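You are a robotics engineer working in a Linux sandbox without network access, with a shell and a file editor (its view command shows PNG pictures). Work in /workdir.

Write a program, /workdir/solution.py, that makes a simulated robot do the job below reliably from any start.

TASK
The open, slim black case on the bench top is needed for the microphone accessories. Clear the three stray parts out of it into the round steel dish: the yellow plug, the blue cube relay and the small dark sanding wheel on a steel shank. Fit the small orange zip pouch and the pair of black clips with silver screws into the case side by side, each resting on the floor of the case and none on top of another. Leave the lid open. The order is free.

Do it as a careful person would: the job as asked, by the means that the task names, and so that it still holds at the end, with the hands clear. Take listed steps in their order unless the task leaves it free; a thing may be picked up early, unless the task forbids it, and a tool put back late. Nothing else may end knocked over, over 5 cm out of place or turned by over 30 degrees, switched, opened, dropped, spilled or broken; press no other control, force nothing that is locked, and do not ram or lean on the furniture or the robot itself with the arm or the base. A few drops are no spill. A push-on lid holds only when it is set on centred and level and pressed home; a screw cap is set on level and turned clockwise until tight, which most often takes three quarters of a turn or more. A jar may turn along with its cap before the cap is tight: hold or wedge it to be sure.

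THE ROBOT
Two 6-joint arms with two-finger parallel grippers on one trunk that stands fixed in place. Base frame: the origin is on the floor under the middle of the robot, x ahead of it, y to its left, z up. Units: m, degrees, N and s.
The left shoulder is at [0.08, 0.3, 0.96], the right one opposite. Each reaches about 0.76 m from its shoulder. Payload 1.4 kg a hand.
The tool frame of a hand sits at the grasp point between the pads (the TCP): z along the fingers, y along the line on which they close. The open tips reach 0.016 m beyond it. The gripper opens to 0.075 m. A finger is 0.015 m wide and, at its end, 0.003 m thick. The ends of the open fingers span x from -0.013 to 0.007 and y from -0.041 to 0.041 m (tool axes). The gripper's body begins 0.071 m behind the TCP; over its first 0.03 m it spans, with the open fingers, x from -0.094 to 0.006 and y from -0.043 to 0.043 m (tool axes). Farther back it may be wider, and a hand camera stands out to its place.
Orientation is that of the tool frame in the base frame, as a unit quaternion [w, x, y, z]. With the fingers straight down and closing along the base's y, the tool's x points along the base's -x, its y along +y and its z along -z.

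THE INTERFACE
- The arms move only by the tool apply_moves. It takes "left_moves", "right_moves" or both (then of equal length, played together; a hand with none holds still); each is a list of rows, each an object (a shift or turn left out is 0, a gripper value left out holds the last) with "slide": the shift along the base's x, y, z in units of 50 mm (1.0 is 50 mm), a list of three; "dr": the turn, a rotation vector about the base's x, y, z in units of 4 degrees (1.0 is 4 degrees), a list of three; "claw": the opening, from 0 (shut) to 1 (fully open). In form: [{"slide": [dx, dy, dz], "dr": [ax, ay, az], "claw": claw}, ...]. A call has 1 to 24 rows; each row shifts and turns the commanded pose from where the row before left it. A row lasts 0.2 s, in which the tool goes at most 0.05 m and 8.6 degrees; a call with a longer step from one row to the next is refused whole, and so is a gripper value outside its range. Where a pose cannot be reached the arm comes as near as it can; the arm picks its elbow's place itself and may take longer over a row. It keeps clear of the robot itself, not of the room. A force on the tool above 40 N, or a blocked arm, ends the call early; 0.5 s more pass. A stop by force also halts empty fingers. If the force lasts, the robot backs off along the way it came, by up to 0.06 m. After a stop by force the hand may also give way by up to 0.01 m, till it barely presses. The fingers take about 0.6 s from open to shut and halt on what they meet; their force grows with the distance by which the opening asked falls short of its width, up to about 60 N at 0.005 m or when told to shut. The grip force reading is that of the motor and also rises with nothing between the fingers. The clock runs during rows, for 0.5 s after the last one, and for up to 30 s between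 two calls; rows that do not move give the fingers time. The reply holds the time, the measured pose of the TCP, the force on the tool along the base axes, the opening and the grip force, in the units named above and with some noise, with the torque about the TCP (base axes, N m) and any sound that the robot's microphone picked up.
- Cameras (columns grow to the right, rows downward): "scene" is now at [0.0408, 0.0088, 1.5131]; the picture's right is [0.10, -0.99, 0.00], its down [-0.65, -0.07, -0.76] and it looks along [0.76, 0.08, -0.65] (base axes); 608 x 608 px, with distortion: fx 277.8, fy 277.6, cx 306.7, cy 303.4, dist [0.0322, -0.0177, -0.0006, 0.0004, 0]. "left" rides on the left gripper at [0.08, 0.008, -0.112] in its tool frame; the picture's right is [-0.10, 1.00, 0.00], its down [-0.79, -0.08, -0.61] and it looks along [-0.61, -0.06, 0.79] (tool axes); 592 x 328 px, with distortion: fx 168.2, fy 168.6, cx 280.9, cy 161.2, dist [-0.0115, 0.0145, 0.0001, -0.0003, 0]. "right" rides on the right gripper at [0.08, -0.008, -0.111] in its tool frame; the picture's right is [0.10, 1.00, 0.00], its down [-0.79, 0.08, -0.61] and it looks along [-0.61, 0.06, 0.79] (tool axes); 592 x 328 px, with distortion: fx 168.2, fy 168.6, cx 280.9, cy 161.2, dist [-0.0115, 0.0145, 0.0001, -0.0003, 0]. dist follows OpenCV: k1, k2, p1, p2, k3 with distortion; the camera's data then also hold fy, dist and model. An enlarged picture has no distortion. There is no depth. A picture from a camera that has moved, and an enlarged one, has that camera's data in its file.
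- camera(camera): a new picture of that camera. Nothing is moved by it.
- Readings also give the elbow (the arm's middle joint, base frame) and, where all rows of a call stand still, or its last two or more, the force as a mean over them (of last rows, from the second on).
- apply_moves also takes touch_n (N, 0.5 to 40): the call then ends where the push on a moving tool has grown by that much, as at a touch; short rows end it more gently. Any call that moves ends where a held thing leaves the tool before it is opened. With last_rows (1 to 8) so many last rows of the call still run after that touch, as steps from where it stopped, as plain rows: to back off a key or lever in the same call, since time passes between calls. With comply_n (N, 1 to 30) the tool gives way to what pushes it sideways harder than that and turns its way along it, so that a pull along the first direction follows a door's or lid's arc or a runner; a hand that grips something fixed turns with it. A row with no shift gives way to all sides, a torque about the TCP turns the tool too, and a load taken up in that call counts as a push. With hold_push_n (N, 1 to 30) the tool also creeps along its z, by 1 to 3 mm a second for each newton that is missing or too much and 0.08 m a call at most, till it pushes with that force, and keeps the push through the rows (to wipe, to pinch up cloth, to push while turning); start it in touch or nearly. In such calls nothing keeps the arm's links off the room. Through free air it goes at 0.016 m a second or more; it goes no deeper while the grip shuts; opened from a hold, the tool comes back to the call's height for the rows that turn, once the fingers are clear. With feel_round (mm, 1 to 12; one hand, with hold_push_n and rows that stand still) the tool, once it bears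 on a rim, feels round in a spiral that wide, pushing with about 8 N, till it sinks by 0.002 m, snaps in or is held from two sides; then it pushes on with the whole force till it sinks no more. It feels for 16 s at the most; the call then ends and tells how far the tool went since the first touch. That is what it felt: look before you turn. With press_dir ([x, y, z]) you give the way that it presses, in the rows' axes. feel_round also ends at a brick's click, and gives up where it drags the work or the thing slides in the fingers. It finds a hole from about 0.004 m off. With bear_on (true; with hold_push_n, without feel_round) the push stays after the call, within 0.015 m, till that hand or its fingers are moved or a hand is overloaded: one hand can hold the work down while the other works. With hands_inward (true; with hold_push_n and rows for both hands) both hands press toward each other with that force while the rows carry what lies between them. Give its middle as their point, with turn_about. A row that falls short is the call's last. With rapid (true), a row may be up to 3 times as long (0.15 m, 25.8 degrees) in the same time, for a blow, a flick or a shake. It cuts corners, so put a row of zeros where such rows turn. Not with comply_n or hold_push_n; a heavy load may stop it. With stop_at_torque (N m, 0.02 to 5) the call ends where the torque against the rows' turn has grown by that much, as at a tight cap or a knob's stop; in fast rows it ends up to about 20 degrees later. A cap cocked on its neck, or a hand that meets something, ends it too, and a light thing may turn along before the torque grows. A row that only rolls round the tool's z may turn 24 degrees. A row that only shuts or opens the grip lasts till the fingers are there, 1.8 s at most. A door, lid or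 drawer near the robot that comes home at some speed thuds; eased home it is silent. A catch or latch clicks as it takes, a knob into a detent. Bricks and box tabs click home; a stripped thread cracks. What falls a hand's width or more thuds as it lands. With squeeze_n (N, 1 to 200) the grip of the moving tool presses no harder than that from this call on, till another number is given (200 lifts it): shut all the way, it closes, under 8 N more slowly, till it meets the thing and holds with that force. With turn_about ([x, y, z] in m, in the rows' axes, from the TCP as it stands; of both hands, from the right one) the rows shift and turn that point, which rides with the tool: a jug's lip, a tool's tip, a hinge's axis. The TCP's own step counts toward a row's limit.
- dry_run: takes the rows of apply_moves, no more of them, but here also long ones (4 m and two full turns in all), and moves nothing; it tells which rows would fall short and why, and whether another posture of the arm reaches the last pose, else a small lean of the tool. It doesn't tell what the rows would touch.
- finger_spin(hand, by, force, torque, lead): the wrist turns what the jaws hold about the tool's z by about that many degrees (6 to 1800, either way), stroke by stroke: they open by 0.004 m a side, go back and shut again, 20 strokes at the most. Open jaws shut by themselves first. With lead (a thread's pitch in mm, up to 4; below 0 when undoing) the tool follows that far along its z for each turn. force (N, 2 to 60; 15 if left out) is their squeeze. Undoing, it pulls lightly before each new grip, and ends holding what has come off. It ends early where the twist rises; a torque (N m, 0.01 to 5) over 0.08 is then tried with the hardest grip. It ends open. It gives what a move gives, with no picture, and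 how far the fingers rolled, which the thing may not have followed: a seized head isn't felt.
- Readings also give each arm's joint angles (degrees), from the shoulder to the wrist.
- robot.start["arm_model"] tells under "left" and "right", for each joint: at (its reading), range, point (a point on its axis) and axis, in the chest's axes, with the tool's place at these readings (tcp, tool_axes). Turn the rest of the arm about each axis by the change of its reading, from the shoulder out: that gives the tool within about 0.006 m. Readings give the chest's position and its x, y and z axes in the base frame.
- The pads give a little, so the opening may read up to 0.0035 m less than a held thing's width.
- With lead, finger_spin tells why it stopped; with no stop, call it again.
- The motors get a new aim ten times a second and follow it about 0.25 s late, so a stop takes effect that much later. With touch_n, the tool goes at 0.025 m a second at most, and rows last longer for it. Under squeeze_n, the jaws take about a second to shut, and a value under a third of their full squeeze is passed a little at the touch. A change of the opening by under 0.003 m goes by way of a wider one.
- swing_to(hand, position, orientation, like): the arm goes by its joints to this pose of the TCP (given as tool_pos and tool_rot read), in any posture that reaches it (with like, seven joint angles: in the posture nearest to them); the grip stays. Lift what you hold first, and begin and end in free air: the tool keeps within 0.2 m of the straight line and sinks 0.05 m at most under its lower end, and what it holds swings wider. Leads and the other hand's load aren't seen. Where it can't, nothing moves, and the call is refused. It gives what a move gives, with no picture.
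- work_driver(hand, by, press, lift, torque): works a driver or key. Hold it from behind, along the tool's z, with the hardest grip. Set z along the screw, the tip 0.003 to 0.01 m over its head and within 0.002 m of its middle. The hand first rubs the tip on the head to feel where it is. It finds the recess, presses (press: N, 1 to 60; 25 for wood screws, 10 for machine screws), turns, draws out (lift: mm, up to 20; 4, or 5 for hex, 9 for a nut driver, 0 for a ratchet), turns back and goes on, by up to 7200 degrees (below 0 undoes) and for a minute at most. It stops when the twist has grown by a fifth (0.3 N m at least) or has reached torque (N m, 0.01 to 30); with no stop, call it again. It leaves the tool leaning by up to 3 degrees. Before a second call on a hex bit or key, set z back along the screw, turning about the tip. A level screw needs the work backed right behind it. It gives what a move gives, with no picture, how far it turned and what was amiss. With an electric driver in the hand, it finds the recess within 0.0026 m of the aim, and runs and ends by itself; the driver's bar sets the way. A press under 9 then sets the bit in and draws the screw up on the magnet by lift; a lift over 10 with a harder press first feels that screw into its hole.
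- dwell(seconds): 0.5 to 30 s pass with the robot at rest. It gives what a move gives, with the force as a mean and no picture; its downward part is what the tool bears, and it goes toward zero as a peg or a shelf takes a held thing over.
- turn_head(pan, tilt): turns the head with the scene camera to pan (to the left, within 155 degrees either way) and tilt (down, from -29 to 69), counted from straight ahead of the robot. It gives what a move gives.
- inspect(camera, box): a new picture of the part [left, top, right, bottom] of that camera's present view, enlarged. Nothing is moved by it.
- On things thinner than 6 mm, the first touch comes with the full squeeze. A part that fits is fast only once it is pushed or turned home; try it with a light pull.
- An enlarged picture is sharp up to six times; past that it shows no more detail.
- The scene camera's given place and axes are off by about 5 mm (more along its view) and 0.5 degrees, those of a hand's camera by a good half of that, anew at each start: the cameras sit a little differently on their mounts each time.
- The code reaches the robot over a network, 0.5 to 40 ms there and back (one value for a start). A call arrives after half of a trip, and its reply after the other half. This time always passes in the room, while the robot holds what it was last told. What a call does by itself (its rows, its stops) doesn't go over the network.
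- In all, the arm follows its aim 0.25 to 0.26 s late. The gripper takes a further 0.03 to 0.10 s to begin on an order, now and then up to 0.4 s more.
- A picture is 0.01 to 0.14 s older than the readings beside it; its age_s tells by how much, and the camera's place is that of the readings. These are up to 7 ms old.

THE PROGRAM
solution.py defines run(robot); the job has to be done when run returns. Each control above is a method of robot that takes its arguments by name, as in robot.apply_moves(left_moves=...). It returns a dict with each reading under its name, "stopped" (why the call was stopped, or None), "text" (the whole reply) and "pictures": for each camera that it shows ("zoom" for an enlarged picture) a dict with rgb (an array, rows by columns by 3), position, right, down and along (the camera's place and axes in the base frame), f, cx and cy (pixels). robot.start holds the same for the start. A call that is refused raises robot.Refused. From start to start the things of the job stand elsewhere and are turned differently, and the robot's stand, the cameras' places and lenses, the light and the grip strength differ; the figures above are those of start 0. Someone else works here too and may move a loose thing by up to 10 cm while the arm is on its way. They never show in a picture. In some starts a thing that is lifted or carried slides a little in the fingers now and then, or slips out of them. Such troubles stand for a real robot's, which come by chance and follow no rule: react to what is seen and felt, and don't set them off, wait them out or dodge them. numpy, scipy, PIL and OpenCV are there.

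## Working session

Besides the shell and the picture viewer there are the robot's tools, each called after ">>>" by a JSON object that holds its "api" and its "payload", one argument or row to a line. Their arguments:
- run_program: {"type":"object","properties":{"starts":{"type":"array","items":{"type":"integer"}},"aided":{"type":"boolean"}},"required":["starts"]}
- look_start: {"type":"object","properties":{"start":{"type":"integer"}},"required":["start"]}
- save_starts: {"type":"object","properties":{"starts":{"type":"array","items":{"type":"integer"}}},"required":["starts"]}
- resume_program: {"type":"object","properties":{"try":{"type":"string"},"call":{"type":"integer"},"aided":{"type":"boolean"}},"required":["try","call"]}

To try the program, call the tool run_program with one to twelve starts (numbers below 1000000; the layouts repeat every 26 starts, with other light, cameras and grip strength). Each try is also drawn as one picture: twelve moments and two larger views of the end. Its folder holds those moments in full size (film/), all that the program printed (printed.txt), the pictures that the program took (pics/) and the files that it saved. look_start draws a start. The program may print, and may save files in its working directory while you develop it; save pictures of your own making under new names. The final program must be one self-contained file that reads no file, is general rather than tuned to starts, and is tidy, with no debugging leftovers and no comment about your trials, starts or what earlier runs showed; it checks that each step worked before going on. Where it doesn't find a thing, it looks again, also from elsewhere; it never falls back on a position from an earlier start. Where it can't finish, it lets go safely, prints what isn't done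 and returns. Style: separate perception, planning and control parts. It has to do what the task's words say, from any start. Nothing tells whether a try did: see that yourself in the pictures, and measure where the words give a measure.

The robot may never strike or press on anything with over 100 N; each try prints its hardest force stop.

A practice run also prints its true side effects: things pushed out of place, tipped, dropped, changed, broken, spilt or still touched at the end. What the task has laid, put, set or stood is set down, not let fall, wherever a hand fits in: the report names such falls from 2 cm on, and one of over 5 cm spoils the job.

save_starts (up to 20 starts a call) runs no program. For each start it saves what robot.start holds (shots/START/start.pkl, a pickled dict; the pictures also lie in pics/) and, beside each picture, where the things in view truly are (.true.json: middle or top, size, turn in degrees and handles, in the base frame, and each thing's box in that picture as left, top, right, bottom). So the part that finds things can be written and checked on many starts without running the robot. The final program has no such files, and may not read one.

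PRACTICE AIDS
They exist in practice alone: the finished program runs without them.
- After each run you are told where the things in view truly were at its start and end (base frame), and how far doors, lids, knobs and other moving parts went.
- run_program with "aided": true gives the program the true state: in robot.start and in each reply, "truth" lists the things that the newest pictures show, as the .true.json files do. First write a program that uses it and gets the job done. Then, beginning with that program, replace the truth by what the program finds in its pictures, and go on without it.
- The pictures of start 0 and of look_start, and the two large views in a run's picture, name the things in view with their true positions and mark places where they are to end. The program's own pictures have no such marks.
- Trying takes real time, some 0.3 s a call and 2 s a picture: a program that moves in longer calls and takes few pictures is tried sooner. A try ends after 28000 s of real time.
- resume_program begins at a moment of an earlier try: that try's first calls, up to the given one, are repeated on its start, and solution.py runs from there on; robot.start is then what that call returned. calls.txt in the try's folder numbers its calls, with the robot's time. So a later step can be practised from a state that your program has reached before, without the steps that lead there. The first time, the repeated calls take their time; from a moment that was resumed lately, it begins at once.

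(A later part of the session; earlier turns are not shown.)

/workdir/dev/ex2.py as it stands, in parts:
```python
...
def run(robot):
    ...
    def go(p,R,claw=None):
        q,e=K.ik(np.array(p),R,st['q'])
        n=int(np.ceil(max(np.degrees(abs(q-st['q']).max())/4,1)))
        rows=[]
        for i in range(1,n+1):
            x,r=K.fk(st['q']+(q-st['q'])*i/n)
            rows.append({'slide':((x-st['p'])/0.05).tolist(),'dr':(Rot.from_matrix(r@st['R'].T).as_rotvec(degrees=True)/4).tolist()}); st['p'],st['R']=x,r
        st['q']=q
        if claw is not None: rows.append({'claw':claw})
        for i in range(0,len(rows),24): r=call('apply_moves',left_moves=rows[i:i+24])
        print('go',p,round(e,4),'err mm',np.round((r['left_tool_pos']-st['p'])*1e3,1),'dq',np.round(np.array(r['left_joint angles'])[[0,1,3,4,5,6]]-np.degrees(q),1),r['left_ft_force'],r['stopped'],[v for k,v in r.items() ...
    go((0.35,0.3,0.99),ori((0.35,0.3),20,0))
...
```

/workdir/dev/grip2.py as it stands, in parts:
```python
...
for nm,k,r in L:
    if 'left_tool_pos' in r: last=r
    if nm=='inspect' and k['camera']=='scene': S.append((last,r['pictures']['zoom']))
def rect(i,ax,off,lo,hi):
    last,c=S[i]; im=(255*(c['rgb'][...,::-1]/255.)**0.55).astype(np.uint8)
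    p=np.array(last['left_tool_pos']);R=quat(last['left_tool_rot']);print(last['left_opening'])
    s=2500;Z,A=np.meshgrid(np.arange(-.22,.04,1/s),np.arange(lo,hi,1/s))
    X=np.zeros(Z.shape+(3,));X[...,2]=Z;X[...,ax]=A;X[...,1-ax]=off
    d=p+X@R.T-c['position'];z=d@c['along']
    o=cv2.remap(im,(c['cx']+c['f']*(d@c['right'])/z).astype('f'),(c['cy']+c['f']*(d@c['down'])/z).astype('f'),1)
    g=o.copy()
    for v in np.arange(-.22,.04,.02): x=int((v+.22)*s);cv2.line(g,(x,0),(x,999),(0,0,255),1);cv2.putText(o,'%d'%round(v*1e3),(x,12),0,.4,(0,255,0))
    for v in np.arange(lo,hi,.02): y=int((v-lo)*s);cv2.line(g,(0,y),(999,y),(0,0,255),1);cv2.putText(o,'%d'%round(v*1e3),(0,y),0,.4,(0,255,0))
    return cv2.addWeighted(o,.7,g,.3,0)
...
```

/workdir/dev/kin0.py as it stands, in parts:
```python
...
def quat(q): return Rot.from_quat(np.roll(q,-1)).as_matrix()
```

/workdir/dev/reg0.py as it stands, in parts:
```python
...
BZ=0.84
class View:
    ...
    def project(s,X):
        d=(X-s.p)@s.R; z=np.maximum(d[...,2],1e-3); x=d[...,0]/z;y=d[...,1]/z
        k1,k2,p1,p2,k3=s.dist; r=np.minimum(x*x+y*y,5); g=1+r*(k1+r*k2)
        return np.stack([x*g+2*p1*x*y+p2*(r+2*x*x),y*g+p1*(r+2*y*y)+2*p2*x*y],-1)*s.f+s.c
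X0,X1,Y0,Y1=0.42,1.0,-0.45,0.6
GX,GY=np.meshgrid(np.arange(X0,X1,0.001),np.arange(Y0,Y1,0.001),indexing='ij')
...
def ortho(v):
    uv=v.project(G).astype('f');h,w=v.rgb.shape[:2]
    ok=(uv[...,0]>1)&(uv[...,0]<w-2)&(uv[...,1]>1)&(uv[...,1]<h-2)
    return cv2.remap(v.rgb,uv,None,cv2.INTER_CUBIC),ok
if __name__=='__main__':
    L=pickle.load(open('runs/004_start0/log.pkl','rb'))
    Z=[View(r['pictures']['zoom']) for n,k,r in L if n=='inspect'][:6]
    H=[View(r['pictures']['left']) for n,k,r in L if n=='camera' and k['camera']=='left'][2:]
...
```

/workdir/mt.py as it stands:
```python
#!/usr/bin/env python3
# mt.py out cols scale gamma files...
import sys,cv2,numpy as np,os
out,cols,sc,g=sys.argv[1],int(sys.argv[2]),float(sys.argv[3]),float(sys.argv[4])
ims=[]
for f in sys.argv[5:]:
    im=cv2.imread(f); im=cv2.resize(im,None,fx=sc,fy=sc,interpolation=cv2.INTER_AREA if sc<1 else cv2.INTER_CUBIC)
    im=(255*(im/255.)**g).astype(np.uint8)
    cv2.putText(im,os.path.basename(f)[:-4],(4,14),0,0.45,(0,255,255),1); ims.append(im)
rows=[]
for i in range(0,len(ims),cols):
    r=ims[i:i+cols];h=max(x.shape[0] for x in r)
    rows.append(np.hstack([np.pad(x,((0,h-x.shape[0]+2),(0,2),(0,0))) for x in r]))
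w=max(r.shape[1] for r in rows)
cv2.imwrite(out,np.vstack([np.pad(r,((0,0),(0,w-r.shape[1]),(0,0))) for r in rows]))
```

View /workdir/v/a.png

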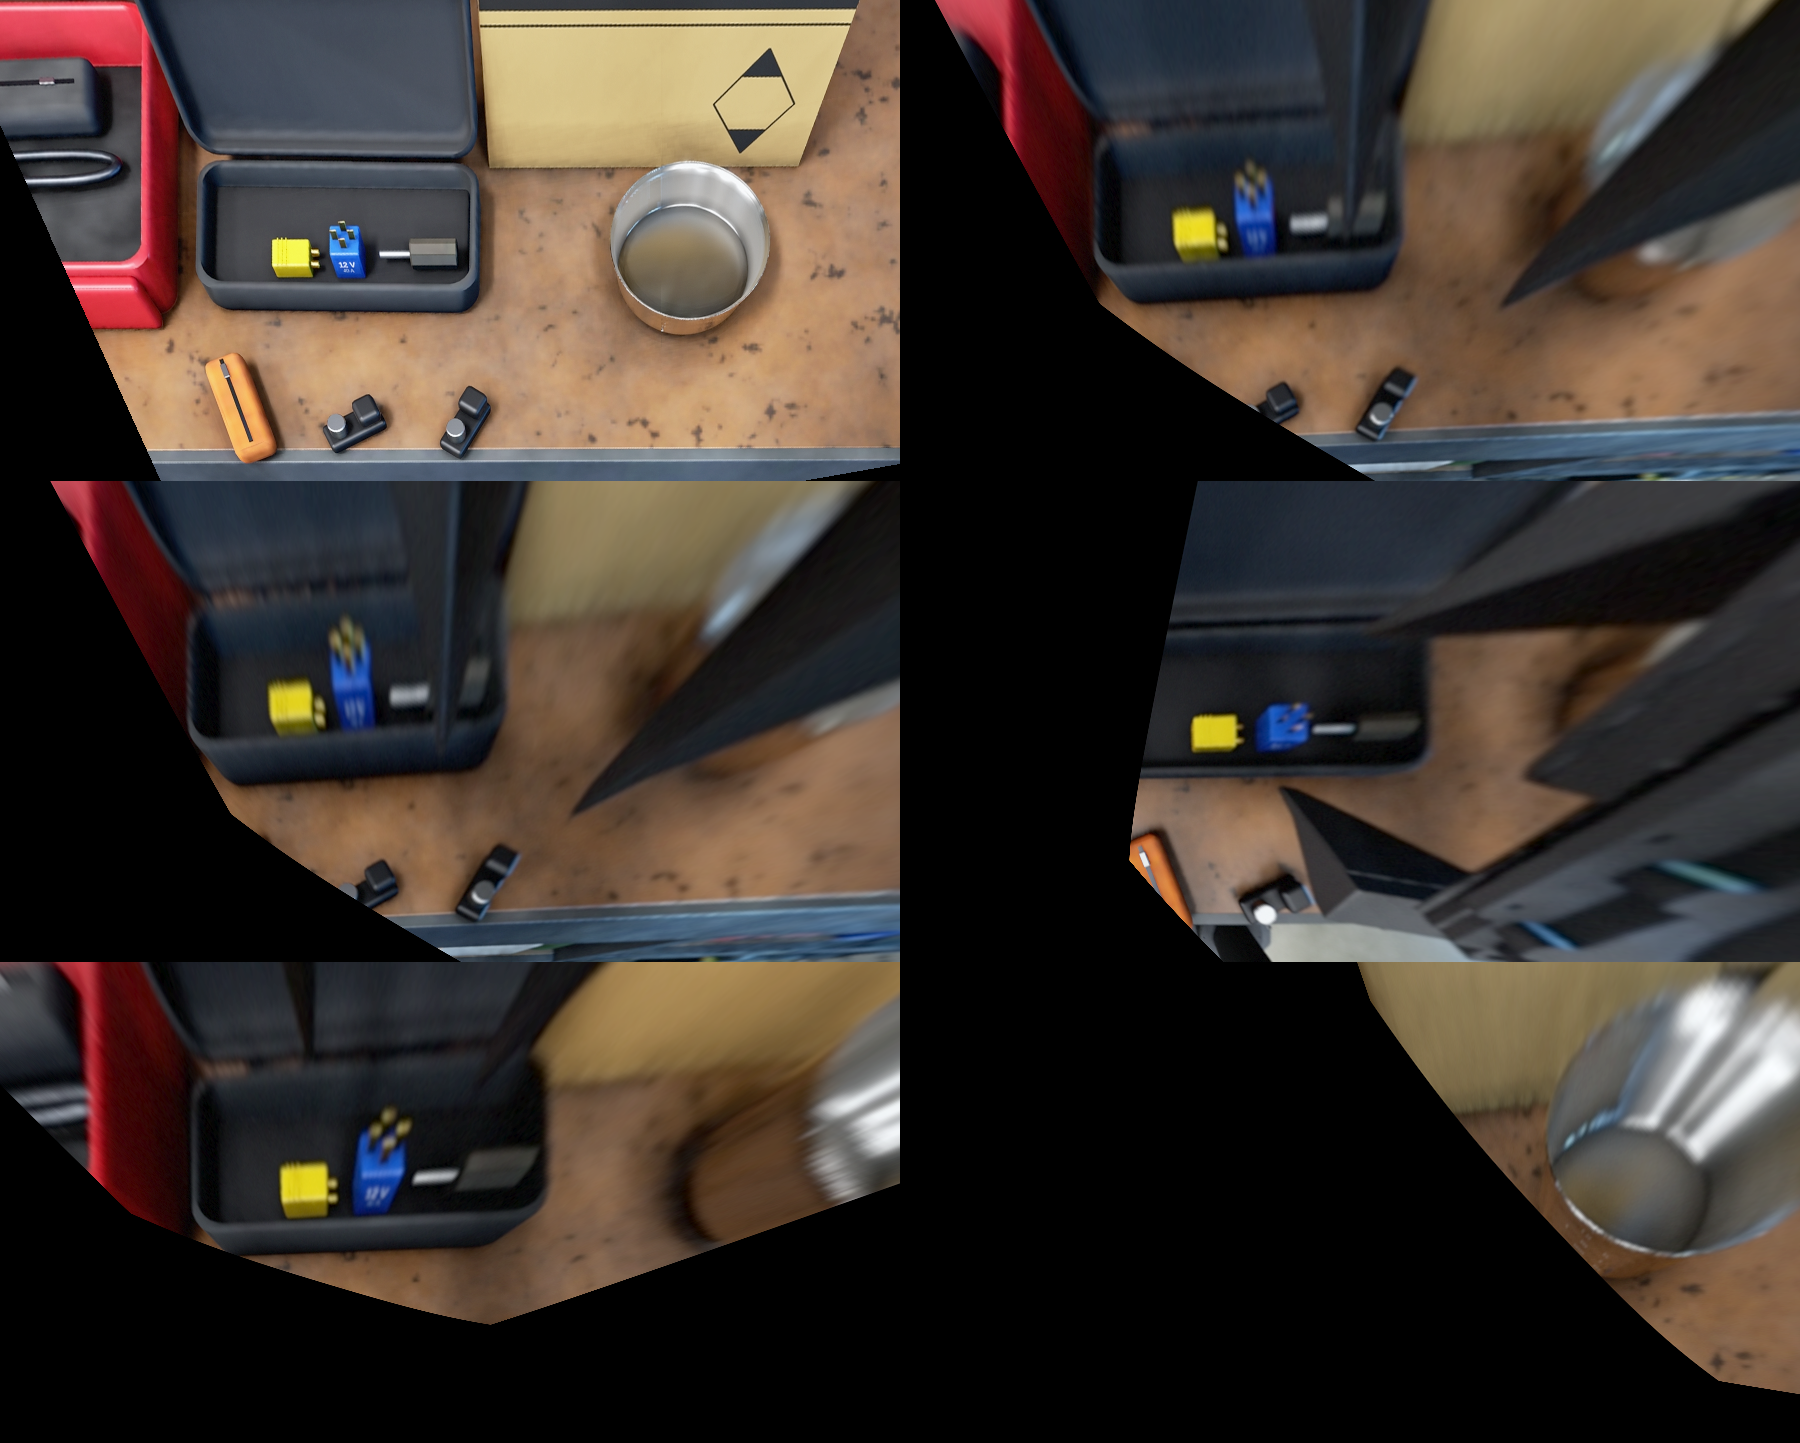

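```bash
cd /workdir; cat > dev/reg1.py <<'E'
from reg0 import *
def rays(v):
    h,w=v.rgb.shape[:2]; u=np.stack(np.meshgrid(np.arange(w),np.arange(h)),-1).astype(float)
    K=np.array([[v.f[0],0,v.c[0]],[0,v.f[1],v.c[1]],[0,0,1]])
    n=cv2.undistortPoints(u.reshape(-1,1,2),K,v.dist).reshape(h,w,2)
    return np.dstack([n,np.ones((h,w))])
def disk(r): return cv2.getStructuringElement(cv2.MORPH_ELLIPSE,(2*r+1,2*r+1))
def benchmask(rgb,ok,close):
    l=np.log(cv2.GaussianBlur(rgb.astype('f'),(0,0),1.2)+4); a=l[...,0]-l[...,1]; b=l[...,1]-l[...,2]
    c=ok&(a>0.2)&(a<0.7)&(b>0.1)&(b<0.7)&(l[...,0]>3.5)
    if c.sum()<500: return c&False
    ma,mb=np.median(a[c]),np.median(b[c])
    m=(ok&(abs(a-ma)<0.17)&(abs(b-mb)<0.25)&(l[...,0]>np.median(l[...,0][c])-0.9)).astype(np.uint8)
    m=cv2.morphologyEx(m,cv2.MORPH_OPEN,disk(1));m=cv2.morphologyEx(m,cv2.MORPH_CLOSE,disk(close))
    return cv2.erode(m,disk(3))>0
def band(g,m,s1=0.9,s2=5):
    m=m.astype('f'); f=lambda s: cv2.GaussianBlur(g*m,(0,0),s)/(cv2.GaussianBlur(m,(0,0),s)+1e-4)
    return np.clip(f(s1)-f(s2),-.15,.15)*m
def makemap(Z):
    S=np.zeros(GX.shape,'f');W=S.copy()
    for z in Z:
        o,ok=ortho(z);m=benchmask(o,ok,7)
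        g=np.log(o.astype('f')@np.float32([.6,.4,0])+4);mf=m.astype('f')
        S+=(g-cv2.GaussianBlur(g*mf,(0,0),25)/(cv2.GaussianBlur(mf,(0,0),25)+1e-4))*m;W+=m
    return S/np.maximum(W,1),W>0
def match(v,ry,M,rad,half=14):
    d=ry@v.R.T; t=(BZ-v.p[2])/np.minimum(d[...,2],-1e-3); X=v.p+d*t[...,None]
    mp=np.dstack([(X[...,1]-Y0)*1e3,(X[...,0]-X0)*1e3]).astype('f')
    ok=(cv2.remap(M[1].astype(np.uint8),mp,None,0)>0)&(-d[...,2]/np.linalg.norm(d,axis=2)>0.25)
    ref=band(cv2.remap(cv2.GaussianBlur(M[0],(0,0),1.0),mp,None,1),ok,1.1)
    m=benchmask(v.rgb,cv2.dilate(ok.astype(np.uint8),disk(rad))>0,4)
    cur=band(np.log(v.rgb.astype('f')@np.float32([.6,.4,0])+4),m); cur=np.pad(cur,rad)
    P=[];U=[];h,w=ok.shape
    for y in range(half,h-half,10):
        for x in range(half,w-half,10):
            if not ok[y,x] or ok[y-half:y+half+1,x-half:x+half+1].mean()<.7: continue
            r=cv2.matchTemplate(cur[y-half:y+half+1+2*rad,x-half:x+half+1+2*rad],ref[y-half:y+half+1,x-half:x+half+1],cv2.TM_CCORR_NORMED)
            _,s,_,(i,j)=cv2.minMaxLoc(r)
            if s<.55 or min(i,j)==0 or max(i,j)==2*rad: continue
            sp=lambda a,b,c:0.5*(a-c)/(a-2*b+c-1e-9)
            P.append(X[y,x]);U.append([x+i-rad+sp(*r[j,i-1:i+2]),y+j-rad+sp(*r[j-1:j+2,i])])
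    return np.array(P),np.array(U)
def locate(v,M):
    ry=rays(v);p0,R0=v.p.copy(),v.R.copy();x=np.zeros(6)
    def put(x): v.p=p0+x[:3];v.R=Rot.from_rotvec(x[3:]).as_matrix()@R0
    for rad in (34,8,3):
        P,U=match(v,ry,M,rad)
        if len(P)<8: return None
        def res(x): put(x);return np.r_[(v.project(P)-U).ravel(),x[:3]/.05,x[3:]/.3]
        for sc in ((8,3,1.5) if rad>10 else (1,.5)):
            o=least_squares(res,x,loss='cauchy',f_scale=sc,x_scale=[.01]*3+[.05]*3);x=o.x
        put(x)
    e=np.linalg.norm(v.project(P)-U,axis=1);g=e<1.2
    return P[g],U[g],len(P),np.median(e),np.sqrt(np.diag(np.linalg.inv(o.jac.T@o.jac)))
if __name__=='__main__':
  np.set_printoptions(suppress=True,linewidth=200,precision=1)
  for run in sys.argv[1:]:
    L=pickle.load(open(run+'/log.pkl','rb'))
    M=makemap([View(r['pictures']['zoom']) for n,k,r in L if n=='inspect'][:6])
    for n,k,r in L:
        if 'left_tool_pos' in r: last=r
        if n=='camera' and k['camera']=='left':
            v=View(r['pictures']['left']);p0,R0=v.p.copy(),v.R.copy();o=locate(v,M)
            if o is None: print('none');continue
            D=v.R@R0.T;tp=np.array(last['left_tool_pos']);Rt=quat(last['left_tool_rot'])
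            print(np.array(last['left_joint angles']).round(),len(o[0]),o[2],round(o[3],2),'dtcp',(v.p+D@(tp-p0)-tp)*1e3,'rot',Rot.from_matrix(D).as_rotvec(degrees=True),'tool',Rt.T@Rot.from_matrix(D).as_rotvec(degrees=True),'sd',o[4][:3]*1e3)
E
time python3 dev/reg1.py runs/004_start0 runs/004_start26
```

```text
none
none
[24. 34.  0. 67. 54. 90. -0.] 194 219 0.32 dtcp [-17.2   7.1  -1.6] rot [ 2.  -0.5 -1.4] tool [-1.2  0.4  2.2] sd [1.  0.4 0.8]
[24. 34.  0. 73. 47. 90. -0.] 202 238 0.31 dtcp [-16.7   7.4  -1.7] rot [ 2.  -0.3 -1.4] tool [-1.2  0.5  2.1] sd [0.7 0.3 0.7]
[ 29.  31.   0.  82.  42.  92. -55.] 123 145 0.41 dtcp [-13.3   7.6  -2. ] rot [ 1.5 -0.3 -1.4] tool [-0.1  0.8  1.9] sd [1.1 0.6 0.9]
[20. 31.  0. 82. 43. 88. 55.] 179 219 0.34 dtcp [-19.8   5.7  -4.1] rot [ 2.5 -0.  -1.4] tool [-1.6 -0.8  2.2] sd [0.5 0.4 0.5]
[19. 33.  0. 77. 54. 88. 94.] 239 253 0.3 dtcp [-20.5   2.9  -2.2] rot [ 2.5  0.4 -1.7] tool [-1.1 -1.8  2.2] sd [0.4 0.7 0.6]
[-6. 34.  0. 74. 67. 89. 85.] 76 95 0.57 dtcp [-21.    2.4   0.7] rot [ 1.   1.3 -1.9] tool [-1.3 -0.8  2. ] sd [3.7 1.7 2. ]
[-0. 46.  0. 52. 76. 90.  1.] 130 146 0.31 dtcp [-18.1   8.4   0.1] rot [ 0.9  0.2 -1.7] tool [-0.7  0.2  1.8] sd [0.8 0.5 0.6]
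[  6.  35.   0.  73.  67.  90. -84.] 108 118 0.39 dtcp [-15.1   5.2  -0.5] rot [ 0.2  0.1 -1.7] tool [0.1 0.1 1.7] sd [2.5 1.2 1.1]
[ 16.  35.   0.  77.  33.  93. -85.] 127 148 0.46 dtcp [-19.    5.3   1.3] rot [ 1.9 -1.2 -1.1] tool [-0.8  1.   2.1] sd [2.3 0.9 0.9]
[11. 44.  0. 56. 45. 90. -0.] 200 234 0.47 dtcp [-18.8   5.4  -3. ] rot [ 2.1  0.1 -1.1] tool [-1.   0.5  2.1] sd [0.7 0.3 0.6]
[10. 51.  0. 49. 45. 90. -0.] 195 233 0.54 dtcp [-19.5   5.7  -2.2] rot [ 2.1  0.1 -1.1] tool [-1.1  0.4  2.1] sd [0.7 0.3 0.6]
[18. 54.  0. 43. 44. 90.  0.] 209 257 0.5 dtcp [-17.9   6.3  -3.6] rot [ 2.2 -0.  -1. ] tool [-1.   0.6  2.1] sd [0.4 0.2 0.5]
[13. 42.  0. 68. 37. 87. 85.] 197 236 0.52 dtcp [-21.    1.6  -6.8] rot [ 3.2  0.1 -1.1] tool [-1.2 -1.9  2.6] sd [1.  0.7 0.7]
[33. 55.  0. 50. 20. 86. 87.] 22 43 1.17 dtcp [-14.5 -15.3 -13.4] rot [10.4 -6.  -0.7] tool [-1.6 -6.1 10.2] sd [1.4 2.1 2. ]
[38. 63.  0. 30. 29. 90.  0.] 130 137 0.21 dtcp [-12.9   8.7  -9.5] rot [ 2.6 -0.8  0.1] tool [-1.4  1.   2.1] sd [0.5 0.4 0.6]
[32. 45.  0. 54. 41. 90.  0.] 232 237 0.16 dtcp [-15.5   7.1  -5.5] rot [ 2.4 -0.5 -1. ] tool [-1.1  0.8  2.2] sd [0.5 0.3 0.4]
[25. 35.  0. 74. 46. 90.  0.] 196 237 0.41 dtcp [-16.4   7.5  -2.3] rot [ 2.  -0.6 -1.4] tool [-1.3  0.3  2.2] sd [0.6 0.3 0.7]
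[ 32.  37.   0.  71.  49. 113.   7.] 206 239 0.26 dtcp [-16.    8.7   0.8] rot [ 2.4  0.2 -1.4] tool [-1.3  0.4  2.4] sd [0.6 0.3 0.6]
[18. 37.  0. 71. 49. 68. -6.] 191 233 0.57 dtcp [-15.8   6.6  -3.8] rot [ 1.7 -0.6 -1.1] tool [-1.2  0.7  1.7] sd [0.5 0.4 0.5]
none
none
[24. 34.  0. 68. 53. 90. -0.] 193 219 0.28 dtcp [ 7.8 -1.1 -4.2] rot [ 2.3 -0.  -1.7] tool [-1.2  1.   2.4] sd [0.9 0.4 0.8]
[24. 34.  0. 74. 47. 90. -0.] 201 233 0.35 dtcp [ 8.3 -0.6 -4.3] rot [ 2.2  0.  -1.8] tool [-1.   0.9  2.4] sd [0.7 0.3 0.6]
[ 29.  31.   0.  82.  42.  92. -55.] 136 154 0.4 dtcp [ 8.8 -0.4 -4.2] rot [ 2.3 -0.4 -1.3] tool [-0.3  1.7  2.1] sd [0.9 0.5 0.8]
[20. 31.  0. 82. 43. 88. 55.] 178 204 0.28 dtcp [ 6.3 -0.6 -6.9] rot [ 2.2  0.2 -1.8] tool [-1.5 -0.3  2.4] sd [0.4 0.4 0.5]
[19. 33.  0. 78. 54. 88. 94.] 250 272 0.22 dtcp [ 5.3 -0.4 -5.7] rot [ 1.9  0.1 -2. ] tool [-0.7 -1.2  2.4] sd [0.4 0.6 0.6]
[-6. 34.  0. 74. 67. 89. 84.] 68 89 0.58 dtcp [ 4.3 -1.3 -4.2] rot [ 0.4 -0.4 -2.2] tool [ 0.4 -0.2  2.3] sd [3.4 1.6 2. ]
[-0. 46.  0. 53. 76. 90.  1.] 130 148 0.28 dtcp [ 9.6  0.4 -3.2] rot [ 0.9  0.8 -1.9] tool [-0.7  0.8  2. ] sd [0.9 0.5 0.6]
[  6.  35.   0.  73.  67.  90. -84.] 113 127 0.32 dtcp [ 8.5 -2.5 -2.8] rot [ 1.4 -0.1 -1.7] tool [-0.1  1.2  1.8] sd [2.2 1.3 1. ]
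[ 16.  35.   0.  77.  33.  93. -85.] 138 150 0.4 dtcp [ 6.9 -3.1 -1.1] rot [ 2.5 -0.6 -1.1] tool [-0.2  1.4  2.3] sd [2.3 0.8 0.7]
[11. 44.  0. 56. 44. 91. -0.] 200 233 0.39 dtcp [ 8.1 -2.2 -3.7] rot [ 2.1  0.6 -1.5] tool [-0.8  0.9  2.3] sd [0.7 0.3 0.6]
[10. 51.  0. 48. 46. 90. -0.] 170 230 0.5 dtcp [ 7.7 -2.5 -4.3] rot [ 1.9  0.7 -1.5] tool [-0.6  1.   2.2] sd [0.6 0.3 0.5]
[17. 54.  0. 45. 44. 90.  0.] 214 260 0.38 dtcp [ 6.3 -1.9 -5. ] rot [ 2.4  0.7 -1.2] tool [-0.9  1.4  2.3] sd [0.4 0.2 0.5]
[13. 42.  0. 68. 36. 87. 86.] 206 244 0.39 dtcp [ 5.4 -3.4 -8.3] rot [ 2.8 -0.4 -1.5] tool [-0.5 -1.4  2.8] sd [0.9 0.7 0.6]
[33. 55.  0. 50. 20. 87. 87.] 378 531 0.56 dtcp [  7.9  -2.4 -11.7] rot [ 2.7 -0.4 -1. ] tool [-1.4 -0.6  2.5] sd [0.4 0.2 0.3]
[38. 63.  0. 29. 29. 90.  0.] 123 133 0.23 dtcp [ 9.3  0.8 -9.9] rot [ 3.1  0.1 -0.6] tool [-0.8  2.   2.3] sd [0.5 0.4 0.6]
[32. 44.  0. 55. 41. 90. -0.] 230 234 0.2 dtcp [ 7.9 -2.2 -6.4] rot [ 2.6 -0.1 -1.3] tool [-0.9  1.2  2.5] sd [0.5 0.3 0.5]
[25. 35.  0. 74. 46. 90. -0.] 202 240 0.43 dtcp [ 9.4 -1.5 -4.3] rot [ 2.  -0.4 -1.8] tool [-1.1  0.5  2.5] sd [0.6 0.3 0.6]
[ 32.  37.   0.  71.  49. 112.   7.] 200 226 0.22 dtcp [ 9.8  1.7 -2.3] rot [ 2.4  0.6 -1.5] tool [-1.1  0.7  2.5] sd [0.6 0.3 0.6]
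[18. 37.  0. 71. 49. 68. -6.] 188 248 0.54 dtcp [ 8.4 -1.6 -6.1] rot [ 2.1 -0.3 -1.7] tool [-1.2  1.4  2. ] sd [0.6 0.4 0.6]
real	0m11.728s
user	0m11.489s
sys	0m0.399s
```

```bash
cd /workdir; cat > dev/shape0.py <<'E'
from reg0 import *
L=pickle.load(open('runs/003_start0/log.pkl','rb'))
Z=[View(r['pictures']['zoom']) for n,k,r in L if n=='inspect']
def crop(i,x,y,w,h,s):
    o=cv2.resize(Z[i].rgb[y:y+h,x:x+w,::-1],None,fx=s,fy=s,interpolation=cv2.INTER_CUBIC);return (255*(o/255.)**.55).astype(np.uint8)
a=crop(1,0,230,600,280,3); b=crop(2,40,120,568,270,3)
cv2.imwrite('v/a.png',np.vstack([a,np.pad(b,((0,0),(0,a.shape[1]-b.shape[1]),(0,0)))]))
E
python3 dev/shape0.py; P=runs/004_start0/pics; ./mt.py v/b.png 2 1.5 0.6 $P/013_zoom.png $P/068_left.png $P/050_left.png $P/075_left.png
```

```text
(no output)
```

View /workdir/v/a.png

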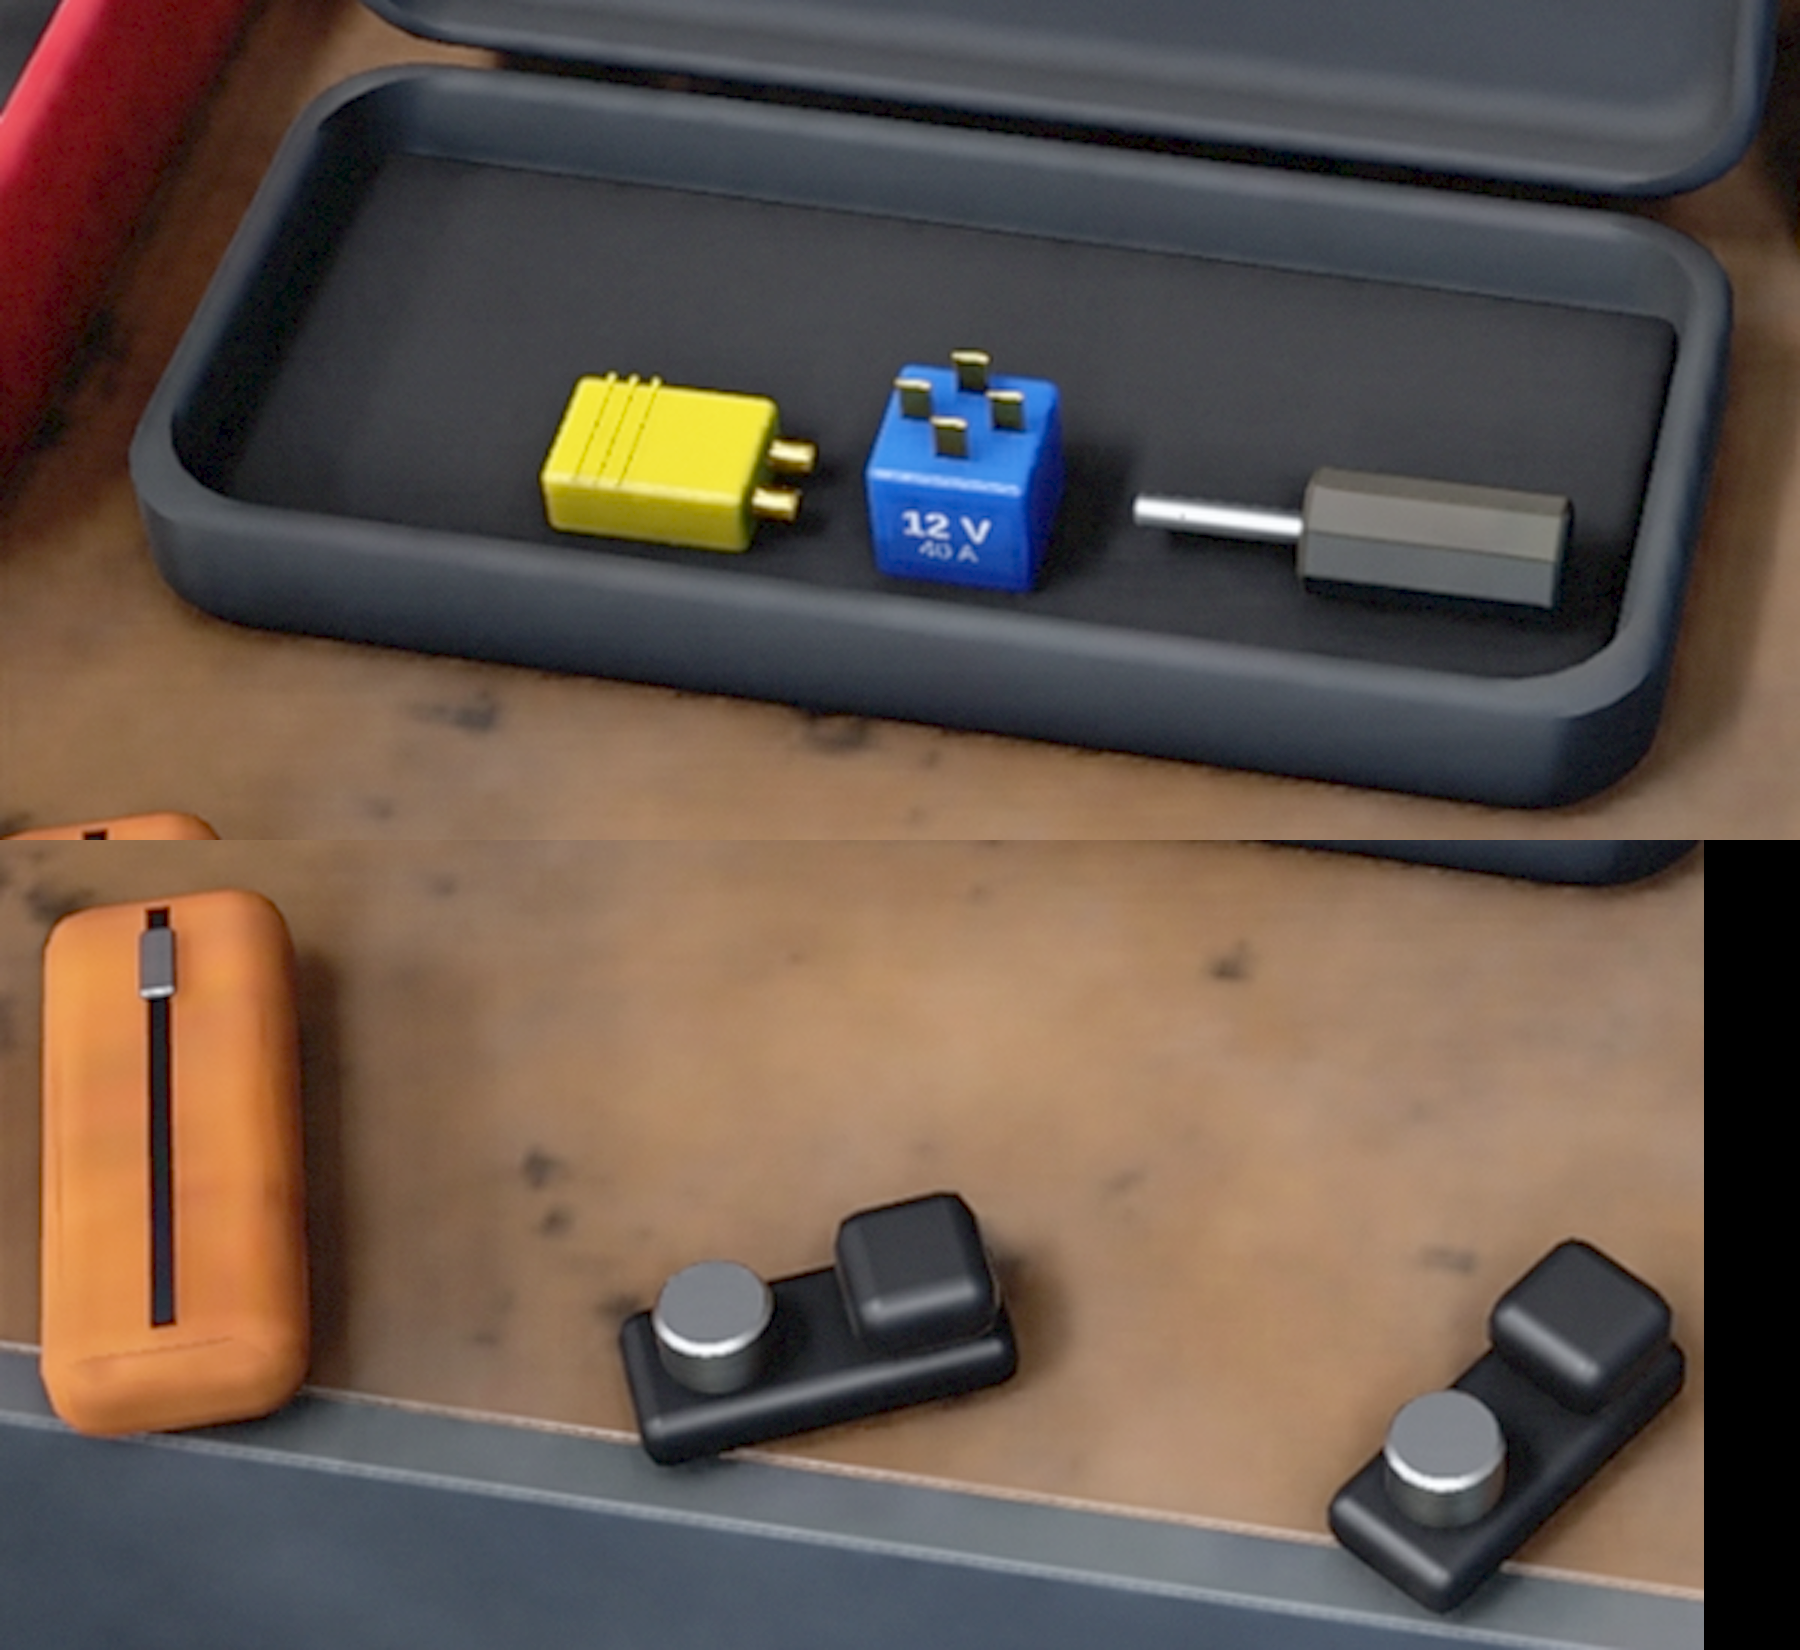

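View /workdir/v/b.png

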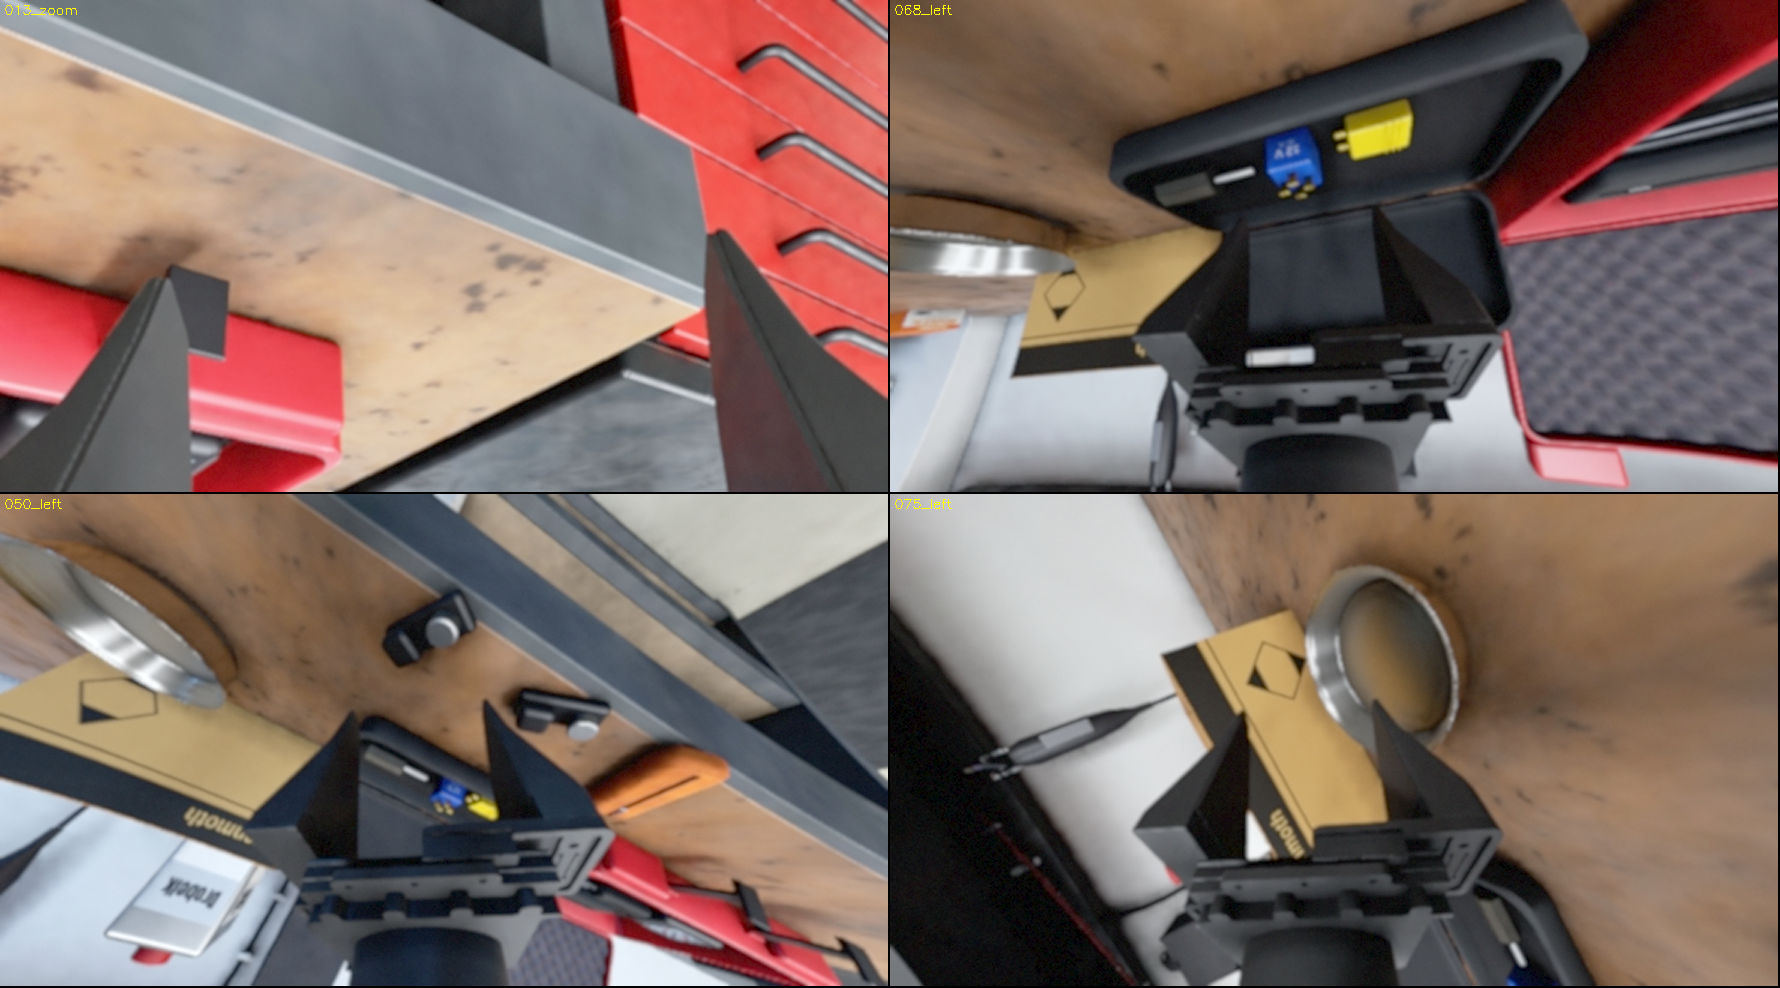

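```bash
cd /workdir; cat > dev/feas.py <<'E'
import numpy as np,json,pickle,sys,itertools
from scipy.spatial.transform import Rotation as Rot
def rot(ax,deg): return Rot.from_euler(ax,np.asarray(deg,float)[...,None],degrees=True).as_matrix()
DOWN=np.diag([-1.,1,-1])
def ik(p,R,y0):
    W=p-R@np.array([0.044,0,0.1664])-[0.06,y0,0.96]
    a1=np.arctan2(W[:,1],W[:,0]);L=rot('z',-np.degrees(a1))@R
    z=L[:,:,2];e3=np.arctan2(z[:,2],z[:,0]); e3=np.where(e3>np.pi/2,e3-2*np.pi,e3)
    a5=np.arcsin(np.clip(-z[:,1],-1,1));a6=np.arctan2(L[:,1,0],L[:,1,1])
    r=np.hypot(W[:,0],W[:,1])-0.02-0.074*np.cos(e3);h=W[:,2]-0.074*np.sin(e3);D=np.hypot(r,h)
    b=np.arccos(np.clip((D*D-.264**2-.2523**2)/(2*.264*.2523),-1,1));e1=np.arctan2(h,r)+np.arctan2(.2523*np.sin(b),.264+.2523*np.cos(b))
    j4=np.degrees(e1-b-e3)-13.8
    return (D<0.509)&(abs(j4)<84)&(abs(np.degrees(a5))<82)&(abs(np.degrees(a6))<112)
def handpts(w):
    P=[]
    for z,x0,t in ((.016,-.008,.003),(.008,-.013,.004),(0,-.019,.0055),(-.01,-.028,.008),(-.02,-.038,.011),(-.04,-.058,.018),(-.06,-.094,.025),(-.075,-.094,.025)):
        for x in np.linspace(x0,.007,max(2,int((.007-x0)/.02)+1)):
            for s in(-1,1): P.append([x,s*(w/2+t),z])
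    P+=[[x,y,z] for x in(-.094,-.069,-.044,-.019,.006) for y in(-.043,0,.043) for z in(-.071,-.101)]
    P+=[[-.044+.03*np.cos(a),.03*np.sin(a),z] for a in np.arange(8)*np.pi/4 for z in(-.12,-.14,-.16,-.19)]
    P+=[[x,.008,-.12] for x in(0,.02,.04,.06)]+[[x,y,z] for x,z in((.072,-.118),(.085,-.104),(.105,-.125),(.091,-.139)) for y in(-.005,.021)]
    return np.array(P)
def box(P,c,h):
    q=abs(P-c)-h;return np.linalg.norm(np.maximum(q,0),axis=-1)+np.minimum(q.max(-1),0)
def clear(p,R,w,case):
    H=handpts(w);P=p[:,None]+H@R.transpose(0,2,1);m=np.clip(0.001+(-H[:,2])*0.1,0.001,0.008)
    L=(P-[case[0],case[1],.84])@rot('z',case[2])
    d=np.maximum(box(L,[0,0,.015],[.135,.0625,.015]),-box(L,[0,0,.114],[.125,.0525,.1]))
    d=np.minimum(d,box((L-[0,.0625,.03])@rot('x',-10),[0,.016,.0625],[.135,.016,.0625]))
    d=np.minimum(d,np.maximum(L[...,2],.45-P[...,0]))
    return (d-m).min(1)
def opts(c,yaw,zsup,w,case,betas,dyaw,shifts=(0,)):
    g=np.array(list(itertools.product([a+b for a in yaw for b in dyaw],betas,range(-70,71,5),shifts)),float)
    R=rot('z',g[:,0])@rot('x',g[:,1])@rot('y',g[:,2])@DOWN
    p=np.array(c)+g[:,3:4]*rot('z',yaw[0])[:,0]-R@[-.001,0,.008]
    low=(p[:,None]+handpts(w)[:8]@R.transpose(0,2,1))[...,2].min(1);up=np.maximum(zsup+.002-low,0);p[:,2]+=up
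    cl=clear(p,R,w,case);s=''
    for nm,y0 in(('L',.3),('R',-.3)):
        ok=ik(p,R,y0)&(cl>0)&(up<.008)
        s+=f'{nm}{ok.sum():<4d}'+(f'b{abs(g[ok,1]).min():<3.0f}' if ok.any() else '    ')
    return s
if __name__=='__main__':
  for s in (0,1,7,14,13,24,5,10,15,20):
    t=[t for t in json.load(open(f'shots/{s}/pics/000_scene.true.json'))['things'] if t['name']=='microphone case' and 'centre' in t][0]
    case=(*t['centre'][:2],t['yaw']);y=t['yaw'];at=lambda x,yy,z: np.array([*case[:2],.84])+rot('z',y)@[x,yy,z]
    B=range(-40,41,5)
    print(s,case,'\n  plug',opts(at(-.045,-.025,.021),[y,y+90,y+180,y+270],.854,.044,case,B,[0]),'relay',opts(at(.01,-.025,.027),[y,y+90,y+180,y+270],.854,.04,case,B,[0]),
     'wheel',opts(at(.092,-.025,.025),[y,y+180],.854,.034,case,B,[0],(-.015,0)),'wheel+-20',opts(at(.085,-.025,.025),[y,y+180],.854,.04,case,B,[-20,20]),'shank',opts(at(.052,-.025,.025),[y,y+180],.854,.02,case,B,[0]))
    print('  pouch',[opts(at(x,0,.025),[y,y+180],.854,.05,case,B,[0]) for x in(-.06,.06)],'p20',[opts(at(x,0,.025),[y,y+180],.854,.05,case,B,[-20,20]) for x in(-.06,.06)],'clip',[opts(at(x,0,.024),[y,y+90,y+180,y+270],.854,.036,case,B,[0]) for x in(-.08,-.03,.03,.08)])
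E
python3 dev/feas.py
```

```text
0 (0.665, 0.2, -91.0) 
  plug L6   b0  R0        relay L73  b0  R0        wheel L16  b20 R0        wheel+-20 L0       R0        shank L92  b20 R0       
  pouch ['L0       R0       ', 'L0       R0       '] p20 ['L0       R0       ', 'L0       R0       '] clip ['L25  b0  R0       ', 'L25  b0  R0       ', 'L22  b0  R0       ', 'L18  b0  R0       ']
1 (0.665, 0.25, -91.0) 
  plug L6   b0  R0        relay L81  b0  R0        wheel L32  b20 R0        wheel+-20 L1   b20 R0        shank L109 b20 R0       
  pouch ['L0       R0       ', 'L0       R0       '] p20 ['L0       R0       ', 'L1   b15 R0       '] clip ['L25  b0  R0       ', 'L25  b0  R0       ', 'L25  b0  R0       ', 'L22  b0  R0       ']
7 (0.665, 0.15, -91.0) 
  plug L6   b0  R0        relay L63  b0  R0        wheel L5   b25 R0        wheel+-20 L0       R0        shank L70  b20 R3   b30 
  pouch ['L0       R0       ', 'L0       R0       '] p20 ['L3   b10 R0       ', 'L0       R0       '] clip ['L25  b0  R0       ', 'L22  b0  R0       ', 'L18  b0  R0       ', 'L13  b0  R0       ']
14 (0.635, 0.159, -92.0) 
  plug L9   b0  R0        relay L95  b0  R0        wheel L45  b10 R1   b15  wheel+-20 L2   b20 R0        shank L106 b10 R11  b25 
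  pouch ['L0       R0       ', 'L0       R0       '] p20 ['L19  b0  R0       ', 'L3   b5  R0       '] clip ['L41  b0  R0       ', 'L37  b0  R0       ', 'L30  b0  R0       ', 'L22  b0  R0       ']
13 (0.696, 0.241, -7.0) 
  plug L0       R0        relay L8   b0  R0        wheel L0       R0        wheel+-20 L0       R0        shank L0       R0       
  pouch ['L30  b0  R0       ', 'L0       R0       '] p20 ['L36  b0  R0       ', 'L0       R0       '] clip ['L45  b0  R0       ', 'L25  b0  R0       ', 'L0       R0       ', 'L0       R0       ']
24 (0.695, 0.148, 3.0) 
  plug L0       R0        relay L2   b15 R0        wheel L0       R0        wheel+-20 L0       R0        shank L0       R0       
  pouch ['L27  b0  R0       ', 'L0       R0       '] p20 ['L25  b0  R0       ', 'L0       R0       '] clip ['L30  b0  R0       ', 'L20  b0  R0       ', 'L0       R0       ', 'L0       R0       ']
5 (0.669, 0.083, 92.0) 
  plug L0       R0        relay L0       R0        wheel L0       R0        wheel+-20 L2   b15 R0        shank L1   b30 R0       
  pouch ['L0       R0       ', 'L0       R0       '] p20 ['L0       R0       ', 'L0       R0       '] clip ['L0       R0       ', 'L0       R0       ', 'L0       R0       ', 'L0       R0       ']
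10 (0.635, 0.206, 98.0) 
  plug L0       R0        relay L26  b20 R0        wheel L37  b20 R0        wheel+-20 L29  b0  R0        shank L36  b20 R0       
  pouch ['L0       R0       ', 'L0       R0       '] p20 ['L0       R0       ', 'L0       R0       '] clip ['L2   b15 R0       ', 'L5   b15 R0       ', 'L7   b15 R0       ', 'L11  b15 R0       ']
15 (0.641, 0.172, 79.0) 
  plug L0       R0        relay L4   b30 R0        wheel L0       R0        wheel+-20 L0       R0        shank L1   b30 R0       
  pouch ['L0       R0       ', 'L0       R0       '] p20 ['L0       R0       ', 'L0       R0       '] clip ['L0       R0       ', 'L0       R0       ', 'L0       R0       ', 'L0       R0       ']
20 (0.651, 0.197, 99.0) 
  plug L0       R0        relay L11  b20 R0        wheel L14  b25 R0        wheel+-20 L17  b5  R0        shank L21  b20 R0       
  pouch ['L0       R0       ', 'L0       R0       '] p20 ['L0       R0       ', 'L0       R0       '] clip ['L0       R0       ', 'L1   b15 R0       ', 'L4   b15 R0       ', 'L5   b15 R0       ']
```

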